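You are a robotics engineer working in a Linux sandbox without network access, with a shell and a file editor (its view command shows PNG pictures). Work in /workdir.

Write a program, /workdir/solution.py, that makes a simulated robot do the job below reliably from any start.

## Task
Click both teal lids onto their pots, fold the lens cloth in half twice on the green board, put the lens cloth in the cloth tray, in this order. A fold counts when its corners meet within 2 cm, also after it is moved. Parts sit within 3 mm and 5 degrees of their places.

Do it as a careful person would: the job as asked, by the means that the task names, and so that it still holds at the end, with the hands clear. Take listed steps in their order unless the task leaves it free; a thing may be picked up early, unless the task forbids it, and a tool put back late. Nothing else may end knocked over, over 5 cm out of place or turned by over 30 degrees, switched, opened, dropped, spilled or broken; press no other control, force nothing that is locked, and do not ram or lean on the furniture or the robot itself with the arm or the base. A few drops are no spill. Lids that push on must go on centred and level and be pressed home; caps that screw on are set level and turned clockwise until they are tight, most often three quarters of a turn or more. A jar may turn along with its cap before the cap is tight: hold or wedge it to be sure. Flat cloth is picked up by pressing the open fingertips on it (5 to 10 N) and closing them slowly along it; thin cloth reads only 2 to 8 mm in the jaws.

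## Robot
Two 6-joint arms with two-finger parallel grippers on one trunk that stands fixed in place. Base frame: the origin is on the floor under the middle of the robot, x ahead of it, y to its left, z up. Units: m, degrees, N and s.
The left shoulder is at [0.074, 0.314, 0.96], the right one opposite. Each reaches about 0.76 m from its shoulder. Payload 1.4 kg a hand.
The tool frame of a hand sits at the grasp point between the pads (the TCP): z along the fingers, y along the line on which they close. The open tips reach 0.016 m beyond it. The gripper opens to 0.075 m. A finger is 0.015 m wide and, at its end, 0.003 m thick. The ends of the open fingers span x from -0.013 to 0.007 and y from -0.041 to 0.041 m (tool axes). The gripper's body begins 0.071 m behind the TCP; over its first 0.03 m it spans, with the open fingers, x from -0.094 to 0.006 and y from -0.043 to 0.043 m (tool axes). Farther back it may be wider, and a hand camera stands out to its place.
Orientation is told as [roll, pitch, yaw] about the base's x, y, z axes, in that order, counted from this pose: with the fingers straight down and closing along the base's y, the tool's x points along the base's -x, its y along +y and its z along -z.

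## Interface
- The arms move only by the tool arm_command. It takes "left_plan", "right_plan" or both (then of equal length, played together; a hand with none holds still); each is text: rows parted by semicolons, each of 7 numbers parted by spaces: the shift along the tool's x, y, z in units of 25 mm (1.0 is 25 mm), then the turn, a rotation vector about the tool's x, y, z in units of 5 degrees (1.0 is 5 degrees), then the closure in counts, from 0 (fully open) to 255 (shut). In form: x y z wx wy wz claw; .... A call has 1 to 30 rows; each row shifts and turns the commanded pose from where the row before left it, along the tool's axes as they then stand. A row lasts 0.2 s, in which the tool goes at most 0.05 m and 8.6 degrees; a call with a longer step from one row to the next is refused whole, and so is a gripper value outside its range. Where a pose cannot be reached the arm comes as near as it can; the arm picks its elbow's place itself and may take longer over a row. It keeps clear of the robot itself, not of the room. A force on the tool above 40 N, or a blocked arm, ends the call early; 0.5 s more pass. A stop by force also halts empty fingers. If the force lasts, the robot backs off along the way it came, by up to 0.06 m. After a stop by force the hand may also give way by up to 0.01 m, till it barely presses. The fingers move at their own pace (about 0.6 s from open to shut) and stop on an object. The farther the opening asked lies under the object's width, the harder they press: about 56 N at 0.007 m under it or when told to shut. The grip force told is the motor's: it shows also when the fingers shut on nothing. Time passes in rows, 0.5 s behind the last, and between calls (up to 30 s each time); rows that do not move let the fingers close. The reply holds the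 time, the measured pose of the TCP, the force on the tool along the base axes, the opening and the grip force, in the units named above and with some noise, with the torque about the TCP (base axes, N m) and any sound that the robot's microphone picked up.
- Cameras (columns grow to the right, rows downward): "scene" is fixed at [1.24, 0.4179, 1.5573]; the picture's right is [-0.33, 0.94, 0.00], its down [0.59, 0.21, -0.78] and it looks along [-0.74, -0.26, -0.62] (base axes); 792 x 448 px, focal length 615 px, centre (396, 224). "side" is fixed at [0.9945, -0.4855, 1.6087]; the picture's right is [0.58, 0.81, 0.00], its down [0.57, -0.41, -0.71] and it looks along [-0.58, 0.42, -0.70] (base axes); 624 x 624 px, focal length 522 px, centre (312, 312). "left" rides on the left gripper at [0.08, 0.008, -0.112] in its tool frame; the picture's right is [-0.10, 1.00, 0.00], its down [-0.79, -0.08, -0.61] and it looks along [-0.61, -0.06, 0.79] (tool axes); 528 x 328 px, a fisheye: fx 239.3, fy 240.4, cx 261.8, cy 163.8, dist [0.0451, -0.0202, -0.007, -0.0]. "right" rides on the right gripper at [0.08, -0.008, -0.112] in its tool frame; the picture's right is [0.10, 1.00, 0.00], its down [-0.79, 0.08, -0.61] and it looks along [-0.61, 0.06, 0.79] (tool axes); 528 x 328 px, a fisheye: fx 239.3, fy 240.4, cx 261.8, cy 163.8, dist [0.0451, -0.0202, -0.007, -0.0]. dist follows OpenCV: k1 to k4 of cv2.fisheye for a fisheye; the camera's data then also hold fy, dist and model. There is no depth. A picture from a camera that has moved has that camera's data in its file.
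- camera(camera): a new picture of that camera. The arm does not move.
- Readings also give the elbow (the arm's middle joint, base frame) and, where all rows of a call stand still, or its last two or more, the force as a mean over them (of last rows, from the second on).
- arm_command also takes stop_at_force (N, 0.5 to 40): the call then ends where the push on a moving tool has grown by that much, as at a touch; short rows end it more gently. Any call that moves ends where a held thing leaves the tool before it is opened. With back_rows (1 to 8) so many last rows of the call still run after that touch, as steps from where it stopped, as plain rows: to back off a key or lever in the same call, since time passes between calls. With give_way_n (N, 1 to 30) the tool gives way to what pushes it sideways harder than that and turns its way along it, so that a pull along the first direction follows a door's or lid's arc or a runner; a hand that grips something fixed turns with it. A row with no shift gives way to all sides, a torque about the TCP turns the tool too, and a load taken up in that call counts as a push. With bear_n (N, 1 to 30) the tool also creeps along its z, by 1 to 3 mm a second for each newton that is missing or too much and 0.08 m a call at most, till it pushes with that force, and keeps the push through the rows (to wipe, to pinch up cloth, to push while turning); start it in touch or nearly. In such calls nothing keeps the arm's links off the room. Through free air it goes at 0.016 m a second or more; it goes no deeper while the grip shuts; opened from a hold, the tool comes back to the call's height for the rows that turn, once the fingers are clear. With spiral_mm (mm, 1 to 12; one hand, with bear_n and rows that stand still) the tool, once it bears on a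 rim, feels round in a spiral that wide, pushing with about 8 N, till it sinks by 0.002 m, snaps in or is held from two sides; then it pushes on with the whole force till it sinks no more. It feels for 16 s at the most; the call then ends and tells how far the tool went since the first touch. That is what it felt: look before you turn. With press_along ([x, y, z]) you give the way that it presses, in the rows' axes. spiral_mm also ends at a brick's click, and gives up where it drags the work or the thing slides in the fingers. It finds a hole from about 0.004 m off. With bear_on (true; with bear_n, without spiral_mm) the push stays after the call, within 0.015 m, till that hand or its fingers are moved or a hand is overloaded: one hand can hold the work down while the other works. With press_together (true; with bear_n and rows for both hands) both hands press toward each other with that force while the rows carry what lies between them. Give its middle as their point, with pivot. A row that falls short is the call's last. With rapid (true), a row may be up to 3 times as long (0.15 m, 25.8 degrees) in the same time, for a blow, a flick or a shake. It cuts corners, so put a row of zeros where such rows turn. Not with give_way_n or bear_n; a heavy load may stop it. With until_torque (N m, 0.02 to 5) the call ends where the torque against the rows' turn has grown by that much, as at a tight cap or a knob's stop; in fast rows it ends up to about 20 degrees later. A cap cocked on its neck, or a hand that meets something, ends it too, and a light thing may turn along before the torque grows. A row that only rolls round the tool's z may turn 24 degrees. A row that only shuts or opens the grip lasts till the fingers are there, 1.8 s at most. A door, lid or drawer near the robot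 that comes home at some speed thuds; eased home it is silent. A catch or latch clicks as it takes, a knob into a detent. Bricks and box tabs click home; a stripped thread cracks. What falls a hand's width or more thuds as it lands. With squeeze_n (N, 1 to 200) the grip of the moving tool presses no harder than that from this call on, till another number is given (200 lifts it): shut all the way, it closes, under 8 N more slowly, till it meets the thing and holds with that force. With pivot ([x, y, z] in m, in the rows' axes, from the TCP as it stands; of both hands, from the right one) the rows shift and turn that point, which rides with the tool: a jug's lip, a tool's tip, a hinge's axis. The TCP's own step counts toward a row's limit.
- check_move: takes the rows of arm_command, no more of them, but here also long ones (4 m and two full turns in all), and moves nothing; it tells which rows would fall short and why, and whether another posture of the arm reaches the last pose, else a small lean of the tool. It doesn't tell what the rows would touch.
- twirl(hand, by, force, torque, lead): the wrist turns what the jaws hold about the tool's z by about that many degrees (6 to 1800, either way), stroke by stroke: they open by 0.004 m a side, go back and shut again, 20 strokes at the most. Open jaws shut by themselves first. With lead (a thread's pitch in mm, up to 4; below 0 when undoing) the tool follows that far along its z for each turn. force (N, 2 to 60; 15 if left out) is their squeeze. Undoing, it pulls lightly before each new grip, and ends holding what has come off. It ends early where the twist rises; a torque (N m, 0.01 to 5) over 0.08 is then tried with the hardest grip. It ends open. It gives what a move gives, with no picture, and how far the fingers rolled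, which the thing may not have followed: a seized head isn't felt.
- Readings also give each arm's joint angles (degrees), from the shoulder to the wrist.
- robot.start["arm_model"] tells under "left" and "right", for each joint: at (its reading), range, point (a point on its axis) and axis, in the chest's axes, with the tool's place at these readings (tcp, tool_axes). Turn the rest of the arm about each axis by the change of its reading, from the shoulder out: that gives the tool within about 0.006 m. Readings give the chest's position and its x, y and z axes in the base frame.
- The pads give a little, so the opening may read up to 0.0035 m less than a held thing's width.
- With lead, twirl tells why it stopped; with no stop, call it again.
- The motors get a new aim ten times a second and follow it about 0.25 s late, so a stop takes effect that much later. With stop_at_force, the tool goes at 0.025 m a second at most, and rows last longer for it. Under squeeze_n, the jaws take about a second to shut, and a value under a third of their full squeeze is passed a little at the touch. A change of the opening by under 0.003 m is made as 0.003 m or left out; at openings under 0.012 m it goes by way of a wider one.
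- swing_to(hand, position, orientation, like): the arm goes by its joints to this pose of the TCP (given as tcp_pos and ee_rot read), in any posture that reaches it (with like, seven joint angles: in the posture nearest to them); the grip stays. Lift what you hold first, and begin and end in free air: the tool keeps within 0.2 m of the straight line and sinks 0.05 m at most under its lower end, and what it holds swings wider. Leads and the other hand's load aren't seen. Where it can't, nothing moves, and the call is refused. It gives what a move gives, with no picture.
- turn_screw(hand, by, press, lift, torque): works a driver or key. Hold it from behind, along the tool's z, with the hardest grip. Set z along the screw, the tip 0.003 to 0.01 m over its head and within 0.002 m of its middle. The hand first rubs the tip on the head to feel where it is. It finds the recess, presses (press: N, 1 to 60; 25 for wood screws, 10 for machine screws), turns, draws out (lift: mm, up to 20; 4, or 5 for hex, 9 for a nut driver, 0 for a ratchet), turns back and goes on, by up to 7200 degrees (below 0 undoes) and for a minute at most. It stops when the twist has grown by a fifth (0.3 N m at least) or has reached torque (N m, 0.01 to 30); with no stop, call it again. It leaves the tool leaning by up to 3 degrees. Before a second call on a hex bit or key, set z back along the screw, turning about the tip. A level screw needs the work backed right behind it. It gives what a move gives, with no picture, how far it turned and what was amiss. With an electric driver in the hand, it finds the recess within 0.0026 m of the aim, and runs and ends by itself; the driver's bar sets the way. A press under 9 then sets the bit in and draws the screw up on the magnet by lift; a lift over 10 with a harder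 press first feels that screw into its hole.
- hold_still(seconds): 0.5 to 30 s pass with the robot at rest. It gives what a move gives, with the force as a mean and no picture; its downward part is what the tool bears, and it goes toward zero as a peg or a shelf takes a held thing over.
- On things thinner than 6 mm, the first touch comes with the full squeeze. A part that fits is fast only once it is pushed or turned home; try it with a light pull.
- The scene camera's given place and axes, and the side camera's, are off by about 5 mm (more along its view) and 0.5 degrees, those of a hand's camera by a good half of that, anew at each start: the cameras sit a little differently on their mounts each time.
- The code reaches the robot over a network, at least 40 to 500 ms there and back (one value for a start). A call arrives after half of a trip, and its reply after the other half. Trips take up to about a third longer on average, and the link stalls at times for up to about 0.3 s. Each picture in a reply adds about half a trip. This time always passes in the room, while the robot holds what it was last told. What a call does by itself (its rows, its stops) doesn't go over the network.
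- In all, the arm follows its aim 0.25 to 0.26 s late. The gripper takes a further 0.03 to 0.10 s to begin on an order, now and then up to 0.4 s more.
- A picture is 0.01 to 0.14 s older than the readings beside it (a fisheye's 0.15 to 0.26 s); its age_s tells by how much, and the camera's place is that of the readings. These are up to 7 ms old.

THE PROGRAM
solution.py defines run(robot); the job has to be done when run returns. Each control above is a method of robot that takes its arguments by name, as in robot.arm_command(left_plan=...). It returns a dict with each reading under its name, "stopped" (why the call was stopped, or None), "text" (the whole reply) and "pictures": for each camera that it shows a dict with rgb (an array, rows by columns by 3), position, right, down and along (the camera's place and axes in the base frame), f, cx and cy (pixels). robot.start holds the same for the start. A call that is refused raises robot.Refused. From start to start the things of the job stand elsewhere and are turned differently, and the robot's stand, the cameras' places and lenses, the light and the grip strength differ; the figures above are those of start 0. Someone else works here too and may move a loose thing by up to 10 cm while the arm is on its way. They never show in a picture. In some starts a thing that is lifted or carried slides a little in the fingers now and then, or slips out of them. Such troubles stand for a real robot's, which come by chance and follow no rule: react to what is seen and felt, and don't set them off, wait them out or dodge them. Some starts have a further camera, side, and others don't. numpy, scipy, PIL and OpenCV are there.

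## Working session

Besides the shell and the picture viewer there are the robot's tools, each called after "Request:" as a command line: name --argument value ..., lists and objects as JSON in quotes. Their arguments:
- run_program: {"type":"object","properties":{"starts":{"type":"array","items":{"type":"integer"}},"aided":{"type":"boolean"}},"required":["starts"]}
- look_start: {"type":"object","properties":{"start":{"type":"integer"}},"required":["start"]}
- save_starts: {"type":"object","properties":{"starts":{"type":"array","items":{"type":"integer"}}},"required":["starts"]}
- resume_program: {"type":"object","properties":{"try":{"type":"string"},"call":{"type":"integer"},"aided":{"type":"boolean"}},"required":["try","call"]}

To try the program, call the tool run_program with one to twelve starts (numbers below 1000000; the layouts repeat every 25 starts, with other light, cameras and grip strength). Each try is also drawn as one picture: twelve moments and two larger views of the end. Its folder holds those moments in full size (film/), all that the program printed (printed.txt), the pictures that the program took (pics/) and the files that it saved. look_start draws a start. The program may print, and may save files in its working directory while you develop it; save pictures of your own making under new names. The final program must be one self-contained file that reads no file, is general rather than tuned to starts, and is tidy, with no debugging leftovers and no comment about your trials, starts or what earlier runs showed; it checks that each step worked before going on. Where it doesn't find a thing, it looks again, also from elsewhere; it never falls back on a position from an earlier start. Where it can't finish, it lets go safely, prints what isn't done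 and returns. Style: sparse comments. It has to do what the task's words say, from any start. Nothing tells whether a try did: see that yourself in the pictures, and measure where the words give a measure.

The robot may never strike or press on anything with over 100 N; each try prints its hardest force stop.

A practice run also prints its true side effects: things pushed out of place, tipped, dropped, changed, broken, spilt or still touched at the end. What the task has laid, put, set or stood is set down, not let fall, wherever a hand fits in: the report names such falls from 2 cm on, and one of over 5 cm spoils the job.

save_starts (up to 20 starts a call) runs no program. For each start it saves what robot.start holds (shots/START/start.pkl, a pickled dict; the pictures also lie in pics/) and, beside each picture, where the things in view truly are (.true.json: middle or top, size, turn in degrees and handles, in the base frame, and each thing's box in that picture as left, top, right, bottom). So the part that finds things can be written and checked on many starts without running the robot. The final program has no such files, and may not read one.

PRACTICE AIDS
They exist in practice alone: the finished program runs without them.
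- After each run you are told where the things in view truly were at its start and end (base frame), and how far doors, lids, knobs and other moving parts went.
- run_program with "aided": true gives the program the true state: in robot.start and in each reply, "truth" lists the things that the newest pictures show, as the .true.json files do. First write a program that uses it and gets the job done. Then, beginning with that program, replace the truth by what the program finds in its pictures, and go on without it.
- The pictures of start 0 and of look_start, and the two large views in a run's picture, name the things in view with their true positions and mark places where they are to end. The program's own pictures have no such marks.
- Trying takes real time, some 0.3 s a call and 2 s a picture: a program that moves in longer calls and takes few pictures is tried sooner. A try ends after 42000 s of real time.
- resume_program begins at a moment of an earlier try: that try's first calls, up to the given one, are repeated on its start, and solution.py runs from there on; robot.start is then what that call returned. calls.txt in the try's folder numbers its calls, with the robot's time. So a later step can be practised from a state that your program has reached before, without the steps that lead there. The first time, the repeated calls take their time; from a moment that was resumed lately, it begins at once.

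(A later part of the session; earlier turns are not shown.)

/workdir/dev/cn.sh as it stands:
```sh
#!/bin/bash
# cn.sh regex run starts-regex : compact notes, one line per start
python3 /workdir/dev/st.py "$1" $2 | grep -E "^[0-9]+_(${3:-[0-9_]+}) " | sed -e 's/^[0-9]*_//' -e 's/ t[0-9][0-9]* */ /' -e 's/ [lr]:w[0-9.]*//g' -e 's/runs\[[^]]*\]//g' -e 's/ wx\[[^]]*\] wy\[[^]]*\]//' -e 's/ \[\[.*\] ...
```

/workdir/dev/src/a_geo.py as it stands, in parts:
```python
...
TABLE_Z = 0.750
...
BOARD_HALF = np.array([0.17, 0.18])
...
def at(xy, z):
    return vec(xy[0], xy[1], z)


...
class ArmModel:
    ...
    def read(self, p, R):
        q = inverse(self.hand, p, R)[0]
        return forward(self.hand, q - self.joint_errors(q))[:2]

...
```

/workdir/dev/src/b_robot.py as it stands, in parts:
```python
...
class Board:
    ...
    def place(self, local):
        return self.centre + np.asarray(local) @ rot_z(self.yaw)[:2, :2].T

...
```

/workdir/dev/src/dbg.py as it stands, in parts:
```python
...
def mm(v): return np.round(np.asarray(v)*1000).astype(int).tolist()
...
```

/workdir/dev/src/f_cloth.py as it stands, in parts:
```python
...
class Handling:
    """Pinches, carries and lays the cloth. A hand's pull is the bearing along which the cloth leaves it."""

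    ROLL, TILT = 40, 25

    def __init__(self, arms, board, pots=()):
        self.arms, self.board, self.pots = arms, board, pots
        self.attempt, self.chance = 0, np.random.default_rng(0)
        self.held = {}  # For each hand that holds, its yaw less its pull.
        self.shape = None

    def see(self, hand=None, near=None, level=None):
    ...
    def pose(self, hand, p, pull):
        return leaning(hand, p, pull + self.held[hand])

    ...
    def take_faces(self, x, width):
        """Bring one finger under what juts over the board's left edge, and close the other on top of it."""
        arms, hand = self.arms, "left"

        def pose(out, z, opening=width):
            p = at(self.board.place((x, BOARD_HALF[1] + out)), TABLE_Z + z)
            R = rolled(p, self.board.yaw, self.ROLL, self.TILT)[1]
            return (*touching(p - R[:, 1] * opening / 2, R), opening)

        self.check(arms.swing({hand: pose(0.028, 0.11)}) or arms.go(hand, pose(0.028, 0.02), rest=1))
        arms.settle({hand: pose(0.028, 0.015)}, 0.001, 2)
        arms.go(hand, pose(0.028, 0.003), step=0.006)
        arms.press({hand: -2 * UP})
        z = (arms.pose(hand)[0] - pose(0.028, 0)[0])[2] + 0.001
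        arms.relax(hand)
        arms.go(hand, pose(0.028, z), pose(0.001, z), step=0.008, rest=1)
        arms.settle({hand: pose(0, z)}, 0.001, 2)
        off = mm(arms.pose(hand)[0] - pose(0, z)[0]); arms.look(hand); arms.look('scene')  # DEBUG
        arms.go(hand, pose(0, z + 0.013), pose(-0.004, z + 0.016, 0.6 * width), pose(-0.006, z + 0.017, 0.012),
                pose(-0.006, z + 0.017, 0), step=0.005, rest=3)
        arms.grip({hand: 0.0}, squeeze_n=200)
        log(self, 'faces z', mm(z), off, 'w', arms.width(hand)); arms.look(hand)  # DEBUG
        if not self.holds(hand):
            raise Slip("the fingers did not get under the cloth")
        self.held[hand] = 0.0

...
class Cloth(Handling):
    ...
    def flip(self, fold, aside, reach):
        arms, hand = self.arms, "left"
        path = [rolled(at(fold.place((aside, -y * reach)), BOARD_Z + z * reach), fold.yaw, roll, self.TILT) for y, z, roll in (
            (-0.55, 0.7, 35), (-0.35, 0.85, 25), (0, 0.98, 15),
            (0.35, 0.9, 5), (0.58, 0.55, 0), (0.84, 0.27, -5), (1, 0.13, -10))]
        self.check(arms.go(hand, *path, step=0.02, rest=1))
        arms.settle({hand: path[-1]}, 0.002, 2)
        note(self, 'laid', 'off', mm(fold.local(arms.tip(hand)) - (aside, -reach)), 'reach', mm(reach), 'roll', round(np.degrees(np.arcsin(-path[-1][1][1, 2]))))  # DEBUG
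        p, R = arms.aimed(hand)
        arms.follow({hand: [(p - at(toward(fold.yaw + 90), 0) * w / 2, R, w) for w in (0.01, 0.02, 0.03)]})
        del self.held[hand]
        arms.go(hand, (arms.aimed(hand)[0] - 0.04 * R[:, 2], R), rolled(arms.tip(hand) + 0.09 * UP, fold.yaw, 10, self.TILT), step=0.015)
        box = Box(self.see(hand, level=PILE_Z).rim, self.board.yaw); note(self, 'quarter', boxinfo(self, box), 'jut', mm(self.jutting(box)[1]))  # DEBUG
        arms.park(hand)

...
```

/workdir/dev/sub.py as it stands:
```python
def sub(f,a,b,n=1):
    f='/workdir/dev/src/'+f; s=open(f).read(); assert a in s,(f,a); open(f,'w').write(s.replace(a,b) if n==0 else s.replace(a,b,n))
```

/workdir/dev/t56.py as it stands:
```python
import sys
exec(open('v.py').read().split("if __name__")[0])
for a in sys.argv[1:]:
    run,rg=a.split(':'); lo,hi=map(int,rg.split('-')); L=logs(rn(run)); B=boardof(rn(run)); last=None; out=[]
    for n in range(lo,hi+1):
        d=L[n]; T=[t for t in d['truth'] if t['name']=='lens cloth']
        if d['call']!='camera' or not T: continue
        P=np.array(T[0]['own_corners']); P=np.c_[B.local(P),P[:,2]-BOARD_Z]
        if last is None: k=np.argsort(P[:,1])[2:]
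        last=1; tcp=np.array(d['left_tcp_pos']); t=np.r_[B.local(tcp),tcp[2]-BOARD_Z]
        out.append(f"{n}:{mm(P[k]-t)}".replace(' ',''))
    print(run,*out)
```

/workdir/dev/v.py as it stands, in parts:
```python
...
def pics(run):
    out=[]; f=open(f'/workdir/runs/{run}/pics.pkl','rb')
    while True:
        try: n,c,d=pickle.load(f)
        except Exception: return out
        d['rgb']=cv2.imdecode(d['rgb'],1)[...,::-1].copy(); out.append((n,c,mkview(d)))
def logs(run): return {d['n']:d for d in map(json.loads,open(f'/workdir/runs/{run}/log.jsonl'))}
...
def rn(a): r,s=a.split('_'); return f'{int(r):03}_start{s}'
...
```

View /workdir/dev/s1.png

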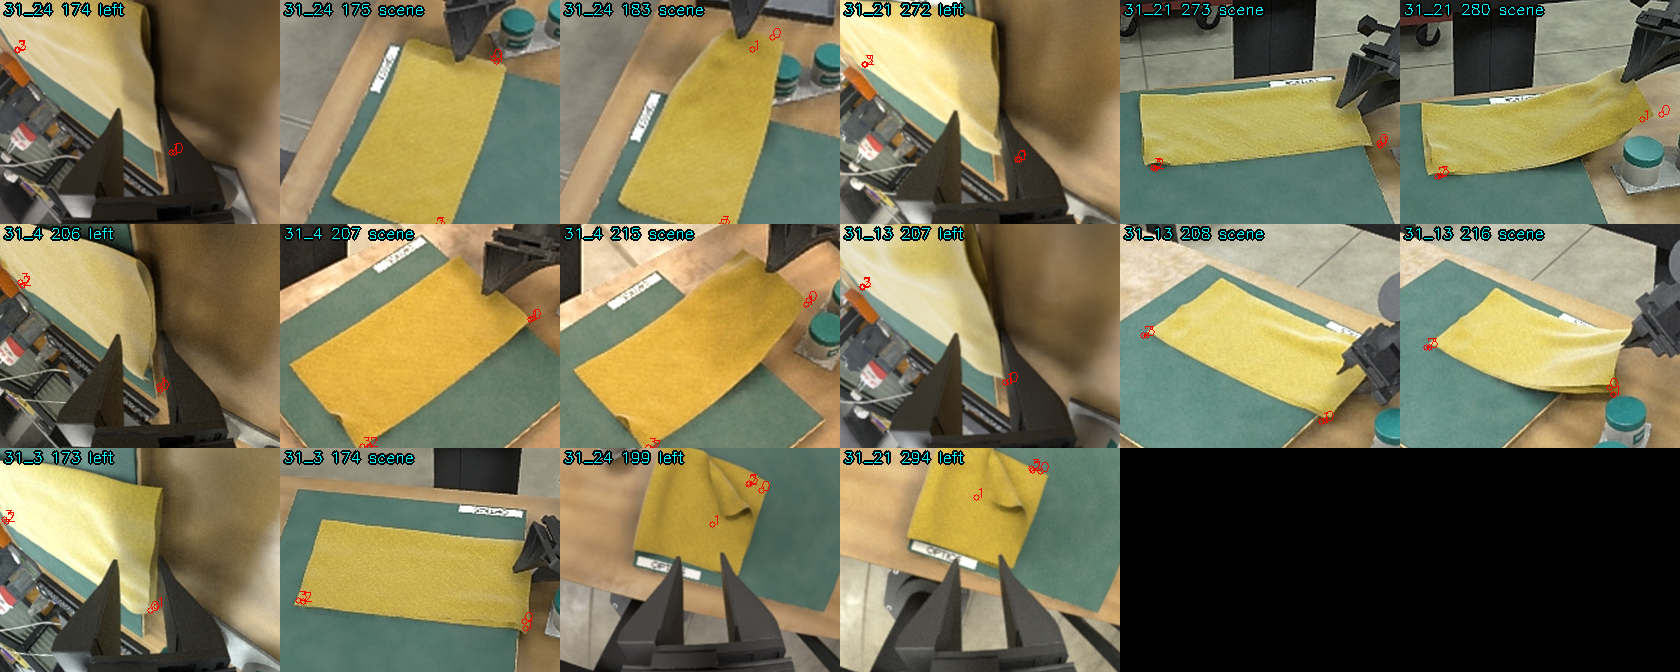

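```bash
cd /workdir/dev; sed -i "s/tcp=np.array(d\['left_tcp_pos'\])/tcp=np.array([L[j]['left_tcp_pos'] for j in range(max(1,n-5),n) if 'left_tcp_pos' in L[j]][-1])/" t56.py; python3 t56.py 131_4:207-224 131_13:208-224 131_1:211-228 131_21:273-288 131_24:175-193; python3 - <<'E'
exec(open('/workdir/dev/v.py').read().split("if __name__")[0])
L=logs(rn('131_3'))
for n in range(162,177):
    d=L[n]
    if 'left_tcp_pos' in d: print(n,d['args'].get('left_plan'),mm(d['left_tcp_pos']),d['left_ee_rot'],d['left_force'],d['stopped'],[k[:70] for k in d if ' ' in k and 'joint' not in k and 'chest' not in k and 'mean' not in k], mm([t for t in d['truth'] if 'holder' in t['name']][0]['centre']))
P=[p for p in pics(rn('131_3')) if p[0]==174][0][2]; cv2.imwrite('s1.png',cv2.resize(P.rgb[80:380,330:650,::-1],None,fx=2.2,fy=2.2,interpolation=cv2.INTER_CUBIC))
E
```

```text
131_4 207:[[72,1,0],[74,3,1]] 211:[[71,1,-9],[74,2,-5]] 215:[[64,7,-30],[62,12,-27]] 218:[[63,5,-31],[61,10,-28]] 220:[[64,5,-32],[61,10,-28]] 224:[[69,7,-20],[78,-9,-13]]
131_13 208:[[73,12,-17],[68,15,-18]] 212:[[74,9,-22],[70,13,-17]] 216:[[48,14,-51],[62,16,-27]] 218:[[56,11,-47],[63,15,-26]] 220:[[54,9,-49],[63,14,-26]] 224:[[77,-3,-6],[74,-2,2]]
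131_1 211:[[64,14,-14],[62,21,-14]] 215:[[62,8,-15],[59,14,-13]] 219:[[54,10,-25],[55,14,-25]] 222:[[57,8,-20],[57,11,-21]] 224:[[58,6,-20],[57,10,-23]] 228:[[59,0,-11],[63,4,-10]]
131_21 273:[[69,9,-3],[72,11,-5]] 277:[[64,7,-11],[68,7,-11]] 280:[[54,18,-20],[28,3,-46]] 282:[[55,20,-21],[28,4,-47]] 284:[[54,20,-20],[28,5,-47]] 288:[[74,-12,10],[1,36,-17]]
131_24 175:[[68,4,1],[63,7,1]] 179:[[64,2,-3],[62,4,6]] 183:[[33,5,-32],[58,9,-2]] 186:[[28,1,-34],[54,8,-12]] 189:[[32,1,-34],[54,8,-13]] 193:[[-5,11,-16],[52,-29,22]]
162 25 [448, 121, 874] [-40.7, -18.1, 16.1] [0.3, -0.5, -1.3] None [] [497, 204, 774]
163 4 [449, 120, 792] [-41.1, -18.4, 16.2] [0.2, 0.2, 1.8] None [] [498, 204, 774]
164 1 [449, 119, 792] [-42.1, -18.8, 16.2] [-2.3, 1.8, 5.3] None [] [498, 204, 774]
165 1 [449, 117, 791] [-43.2, -18.5, 16.5] [-4.4, 2.8, 9.5] None [] [498, 204, 774]
166 4 [450, 115, 791] [-45.4, -18.2, 16.3] [-11.5, 6.4, 20.4] None [] [498, 204, 774]
167 3 [451, 112, 790] [-45.7, -18.6, 16.2] [-10.1, 4.4, 20.1] None [] [498, 204, 774]
168 1 [452, 111, 790] [-46.0, -18.9, 16.0] [-9.3, 3.2, 16.2] None [] [498, 204, 774]
169 7 [458, 94, 780] [-39.2, -21.0, 17.1] [-3.8, 0.5, 10.3] None [] [498, 204, 774]
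170 1 [455, 93, 781] [-39.3, -20.5, 17.1] [2.5, -1.5, 2.4] None [] [498, 204, 774]
171 1 [425, 101, 769] [-36.0, -14.3, 15.9] [0.7, -0.2, -1.1] None [] [498, 204, 774]
172 None [425, 101, 769] [-35.9, -14.2, 15.9] [0.3, 0.5, -0.1] None [] [498, 204, 774]
175 16 [447, 100, 797] [-40.1, -17.7, 16.9] [1.0, -0.8, -0.2] None [] [498, 204, 774]
176 1 [447, 101, 797] [-40.1, -17.7, 16.9] [-0.5, 0.5, 0.1] None [] [498, 204, 774]
```

View /workdir/dev/s1.png

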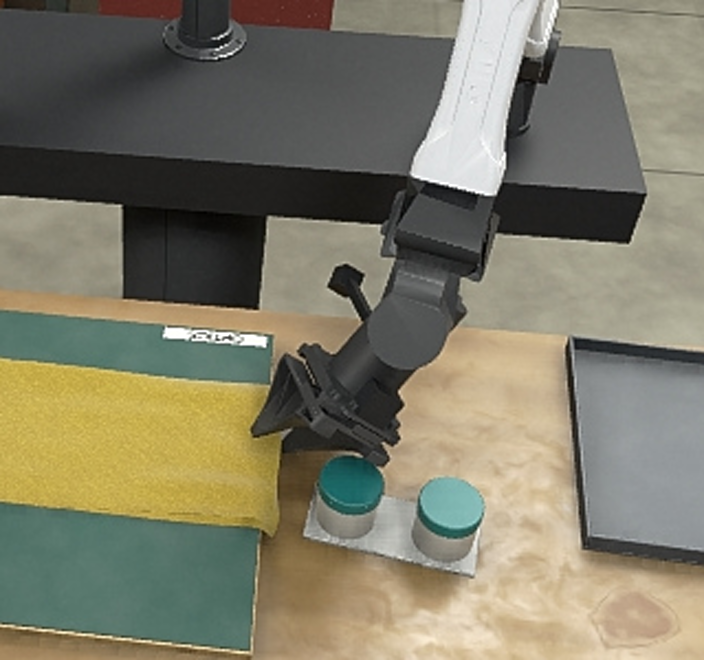

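```bash
cd /workdir/dev; python3 - <<'E'
from sub import sub
sub('f_cloth.py','ROLL, TILT = 40, 25','ROLL, TILT = 40, 36')
sub('f_cloth.py','p = at(self.board.place((x, BOARD_HALF[1] + out)), TABLE_Z + z)','p = at(self.board.place((x - 0.008, BOARD_HALF[1] + out)), TABLE_Z + z)')
sub('f_cloth.py','''pose(-0.004, z + 0.016, 0.6 * width), pose(-0.006, z + 0.017, 0.012),
                pose(-0.006, z + 0.017, 0)''','''pose(-0.005, z + 0.016, 0.6 * width), pose(-0.008, z + 0.017, 0.012),
                pose(-0.008, z + 0.017, 0)''')
sub('f_cloth.py','''fold.yaw, roll, self.TILT) for y, z, roll in (
            (-0.55, 0.7, 35), (-0.35, 0.85, 25), (0, 0.98, 15),
            (0.35, 0.9, 5), (0.58, 0.55, 0), (0.84, 0.27, -5), (1, 0.13, -10))]''','''fold.yaw, roll, tilt) for y, z, roll, tilt in (
            (-0.55, 0.7, 30, 38), (-0.35, 0.85, 15, 42), (0, 0.98, -5, 46),
            (0.35, 0.9, -15, 50), (0.58, 0.55, -20, 50), (0.84, 0.27, -25, 50), (1, 0.13, -30, 50))]''')
sub('f_cloth.py',"round(np.degrees(np.arcsin(-path[-1][1][1, 2])))","round(np.degrees(np.arcsin(path[-1][1][2, 1]))) * -1")
E
./x 'reheld(cl); cl.quarter()' g_u.py
```

```text
built
```

Request:
resume_program --try "131_start24" --call 160 --aided true

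```text
start 24: the program ran to its end; ended at 319 s after 39 calls; force stops 0; side effects: none; picture: runs/133_start24/film.png
truly, at the start (base frame, m): lens pad holder middle [0.57, 0.094, 0.774], turned 37.0 degrees; teal lid middle [0.449, 0.153, 0.756], turned -80.0 degrees; teal lid middle [0.442, 0.064, 0.756], turned -69.0 degrees; lens cloth middle [0.465, -0.514, 0.769], its own corners [[0.581, -0.49, 0.755], [0.527, -0.573, 0.752], [0.473, -0.557, 0.779], [0.388, -0.417, 0.751]], 30% lying open; green board top [0.526, -0.183, 0.762], turned -90.0 degrees; cloth tray top [0.461, 0.348, 0.754], turned -83.0 degrees; cloth tray middle [0.461, 0.348, 0.76], turned -83.0 degrees; green board middle [0.526, -0.183, 0.756], turned -90.0 degrees; memory chip middle [0.654, 0.494, 0.757], turned -90.0 degrees; microchip middle [0.654, 0.546, 0.757], turned -90.0 degrees
truly, at the end (base frame, m): lens pad holder middle [0.568, 0.095, 0.774], turned 37.0 degrees; teal lid middle [0.536, 0.07, 0.797], turned -85.0 degrees; teal lid middle [0.6, 0.119, 0.797], turned -54.0 degrees; lens cloth middle [0.462, -0.079, 0.764], its own corners [[0.529, -0.168, 0.767], [0.458, -0.079, 0.766], [0.531, -0.147, 0.763], [0.529, -0.167, 0.763]], 27% lying open; green board top [0.526, -0.183, 0.762], turned -90.0 degrees; cloth tray top [0.461, 0.348, 0.754], turned -83.0 degrees; cloth tray middle [0.461, 0.348, 0.76], turned -83.0 degrees; green board middle [0.526, -0.183, 0.756], turned -90.0 degrees; antistatic bag middle [0.38, -0.76, 0.761], turned -100.0 degrees
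```

Request:
resume_program --try "131_start21" --call 256 --aided true

```text
start 21: the program ran to its end; ended at 457 s after 40 calls; force stops 0; side effects: none; picture: runs/134_start21/film.png
truly, at the start (base frame, m): lens pad holder middle [0.592, 0.104, 0.774], turned -84.0 degrees; teal lid middle [0.48, 0.151, 0.756], turned -83.0 degrees; teal lid middle [0.494, 0.071, 0.756], turned -98.0 degrees; lens cloth middle [0.509, -0.508, 0.771], its own corners [[0.616, -0.493, 0.759], [0.571, -0.564, 0.751], [0.506, -0.561, 0.781], [0.426, -0.425, 0.751]], 29% lying open; green board top [0.546, -0.179, 0.762], turned -93.0 degrees; cloth tray top [0.546, 0.337, 0.754], turned -92.0 degrees; cloth tray middle [0.546, 0.337, 0.76], turned -92.0 degrees; green board middle [0.546, -0.179, 0.756], turned -93.0 degrees
truly, at the end (base frame, m): lens pad holder middle [0.588, 0.108, 0.774], turned -87.0 degrees; teal lid middle [0.59, 0.068, 0.797], turned -84.0 degrees; teal lid middle [0.586, 0.148, 0.797], turned -91.0 degrees; lens cloth middle [0.479, -0.076, 0.765], its own corners [[0.54, -0.165, 0.769], [0.543, -0.152, 0.772], [0.545, -0.144, 0.763], [0.543, -0.164, 0.763]], 27% lying open; green board top [0.546, -0.179, 0.762], turned -93.0 degrees; cloth tray top [0.546, 0.337, 0.754], turned -92.0 degrees; cloth tray middle [0.546, 0.337, 0.76], turned -92.0 degrees; green board middle [0.546, -0.179, 0.756], turned -93.0 degrees
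```

Request:
resume_program --try "131_start3" --call 157 --aided true

```text
start 3: the program ran to its end; ended at 341 s after 42 calls; force stops 0; side effects: none; picture: runs/135_start3/film.png
truly, at the start (base frame, m): lens pad holder middle [0.497, 0.203, 0.774], turned -100.0 degrees; teal lid middle [0.386, 0.254, 0.756], turned -82.0 degrees; teal lid middle [0.368, 0.176, 0.756], turned -77.0 degrees; lens cloth middle [0.407, -0.404, 0.773], its own corners [[0.504, -0.349, 0.755], [0.487, -0.452, 0.751], [0.443, -0.432, 0.76], [0.308, -0.344, 0.751]], 25% lying open; green board top [0.461, -0.084, 0.762], turned -91.0 degrees; cloth tray top [0.391, 0.478, 0.754], turned -93.0 degrees; cloth tray middle [0.391, 0.478, 0.76], turned -93.0 degrees; green board middle [0.461, -0.084, 0.756], turned -91.0 degrees; memory chip middle [0.604, 0.594, 0.757], turned -90.0 degrees; microchip middle [0.604, 0.646, 0.757], turned -90.0 degrees
truly, at the end (base frame, m): lens pad holder middle [0.497, 0.204, 0.774], turned -100.0 degrees; teal lid middle [0.504, 0.243, 0.797], turned -83.0 degrees; teal lid middle [0.491, 0.164, 0.797], turned -58.0 degrees; lens cloth middle [0.444, 0.023, 0.766], its own corners [[0.512, -0.05, 0.771], [0.504, -0.05, 0.787], [0.513, -0.052, 0.763], [0.502, -0.074, 0.763]], 28% lying open; green board top [0.461, -0.084, 0.762], turned -91.0 degrees; cloth tray top [0.391, 0.478, 0.754], turned -93.0 degrees; cloth tray middle [0.391, 0.478, 0.76], turned -93.0 degrees; antistatic bag middle [0.33, -0.66, 0.761], turned -100.0 degrees; antistatic bag middle [0.5, -0.635, 0.77], turned -78.0 degrees; relay middle [0.599, -0.396, 0.765], turned -82.0 degrees; capacitor middle [0.614, -0.479, 0.77],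 turned -82.0 degrees; open parts tray middle [0.625, -0.435, 0.767], turned -82.0 degrees; relay middle [0.635, -0.391, 0.765], turned -82.0 degrees; green board middle [0.461, -0.084, 0.756], turned -91.0 degrees; terminal block middle [0.639, -0.433, 0.76], turned -82.0 degrees; capacitor middle [0.647, -0.474, 0.77], turned -82.0 degrees
```

```bash
cd /workdir/dev; ./cn.sh . '133 134 135'; python3 t56.py 133_24:15-45 134_21:15-45 135_3:15-45 2>&1 | tail -4
```

```text
24: [5] half box[159,323] at[-66,32] yaw-1 rag3 jut 14 pairs [5,-4,0] [-1,-1,-1] span 317 top 10; [19] faces z 5 [0,0,0] w 0.0019; [24] drawn [-70,-50] -2 159 2 tip [-60,242] top 91; [26] drawn [-71,18] -2 160 2 tip [-59,310] top 93; [28] drawn [-71,36] -1 160 2 tip [-61,328] top 92; [32] laid off [4,1] reach 141 roll -10 GAP 108 rel[[15,-6],[-54,54],[18,-25],[22,-23]] top 44; [38] quarter box[157,170] at[-67,106] yaw-4 rag4 jut 11 GAP 114 rel[[17,-28],[-54,61],[19,-7],[17,-27]] top 20;
21: [5] half box[158,316] at[-70,34] yaw1 rag3 jut 12 pairs [-2,-1,1] [-1,-2,0] span 311 top 11; [19] faces z 6 [0,-2,0] w 0.002; [25] drawn [-76,-41] 0 157 5 tip [-76,245] top 87; [27] drawn [-77,21] -1 158 6 tip [-73,304] top 91; [29] drawn [-78,33] 0 160 6 tip [-72,316] top 90; [33] laid off [3,-2] reach 140 roll -15 GAP 41 rel[[-2,9],[1,9],[1,-9],[0,-9]] top 38; [39] quarter box[160,169] at[-76,102] yaw-1 rag4 jut 7 GAP 22 rel[[-2,-9],[0,4],[1,12],[1,-8]] top 14;
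3: [5] half box[159,323] at[-23,34] yaw-1 rag2 jut 16 pairs [0,-8,9] [-1,-9,0] span 312 top 11; [20] faces z 1 [1,0,0] w 0.002; [26] drawn [-24,-47] -1 158 2 tip [-18,244] top 90; [29] drawn [-25,16] -4 157 1 tip [-18,307] top 92; [31] drawn [-25,32] -3 156 1 tip [-18,325] top 91; [35] laid off [1,0] reach 138 roll -30 GAP 93 rel[[21,1],[-49,43],[14,-19],[13,-26]] top 33; [41] quarter box[155,167] at[-24,106] yaw-6 rag4 jut 9 GAP 34 rel[[4,7],[-4,6],[5,5],[-6,-18]] top 25;

  File "/workdir/dev/t56.py", line 6, in <module>
    d=L[n]; T=[t for t in d['truth'] if t['name']=='lens cloth']
      ~^^^
KeyError: 40
```

```bash
cd /workdir/dev; ls; wc -l src/*.py; cat x
```

```text
b
build.sh
c1.png
c2.png
cal
cal.pkl
cal1.py
cal2.py
cn.sh
col1.py
crop.py
crops.py
dl.py
lg.py
loc
r.sh
s1.png
s2.png
sheet.py
show.py
src
st.py
sub.py
t1.py
t10.py
t11.py
t12.py
t13.py
t14.py
t15.py
t16.py
t17.py
t2.py
t20.py
t21.py
t22.py
t23.py
t24.py
t25.py
t26.py
t27.py
t28.py
t29.py
t3.py
t30.py
t31.py
t32.py
t33.py
t34.py
t4.py
t40.py
t5.py
t50.py
t51.py
t52.py
t53.py
t54.py
t55.py
t56.py
t6.py
t7.py
t8.py
t9.py
top.py
truths.py
v.py
x
z.py
zz.py
   328 src/a_geo.py
   266 src/b_robot.py
    81 src/base0.py
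   363 src/c_lids.py
   346 src/c_old3.py
    28 src/cam0.py
    95 src/d_old2.py
   121 src/d_old4.py
   126 src/d_see.py
    81 src/dbg.py
    60 src/dbg_old2.py
    10 src/e_a.py
     7 src/e_b.py
    10 src/e_c.py
    17 src/e_cal.py
     9 src/e_cal2.py
    15 src/e_d.py
     5 src/e_d2.py
     5 src/e_l.py
    19 src/e_l2.py
     3 src/e_p.py
   104 src/e_p0.py
   171 src/e_q.py
   220 src/e_q_old.py
     7 src/e_s.py
     8 src/e_t.py
   442 src/f_cloth.py
   181 src/f_old.py
   230 src/f_old2.py
   401 src/f_old3.py
   451 src/f_old4.py
   441 src/f_old5.py
   446 src/f_old6.py
   473 src/f_old7.py
   388 src/g_s.py
    17 src/g_t1.py
    18 src/g_u.py
    21 src/g_var.py
    47 src/x_util.py
  6061 total
#!/bin/bash
cd /workdir/dev; printf 'def run(robot):\n    global LIMIT\n    arms,board=begin(robot); cl=Cloth(arms,board); %s\n' "$1" > src/e_p.py; ./b $2 e_p.py
```

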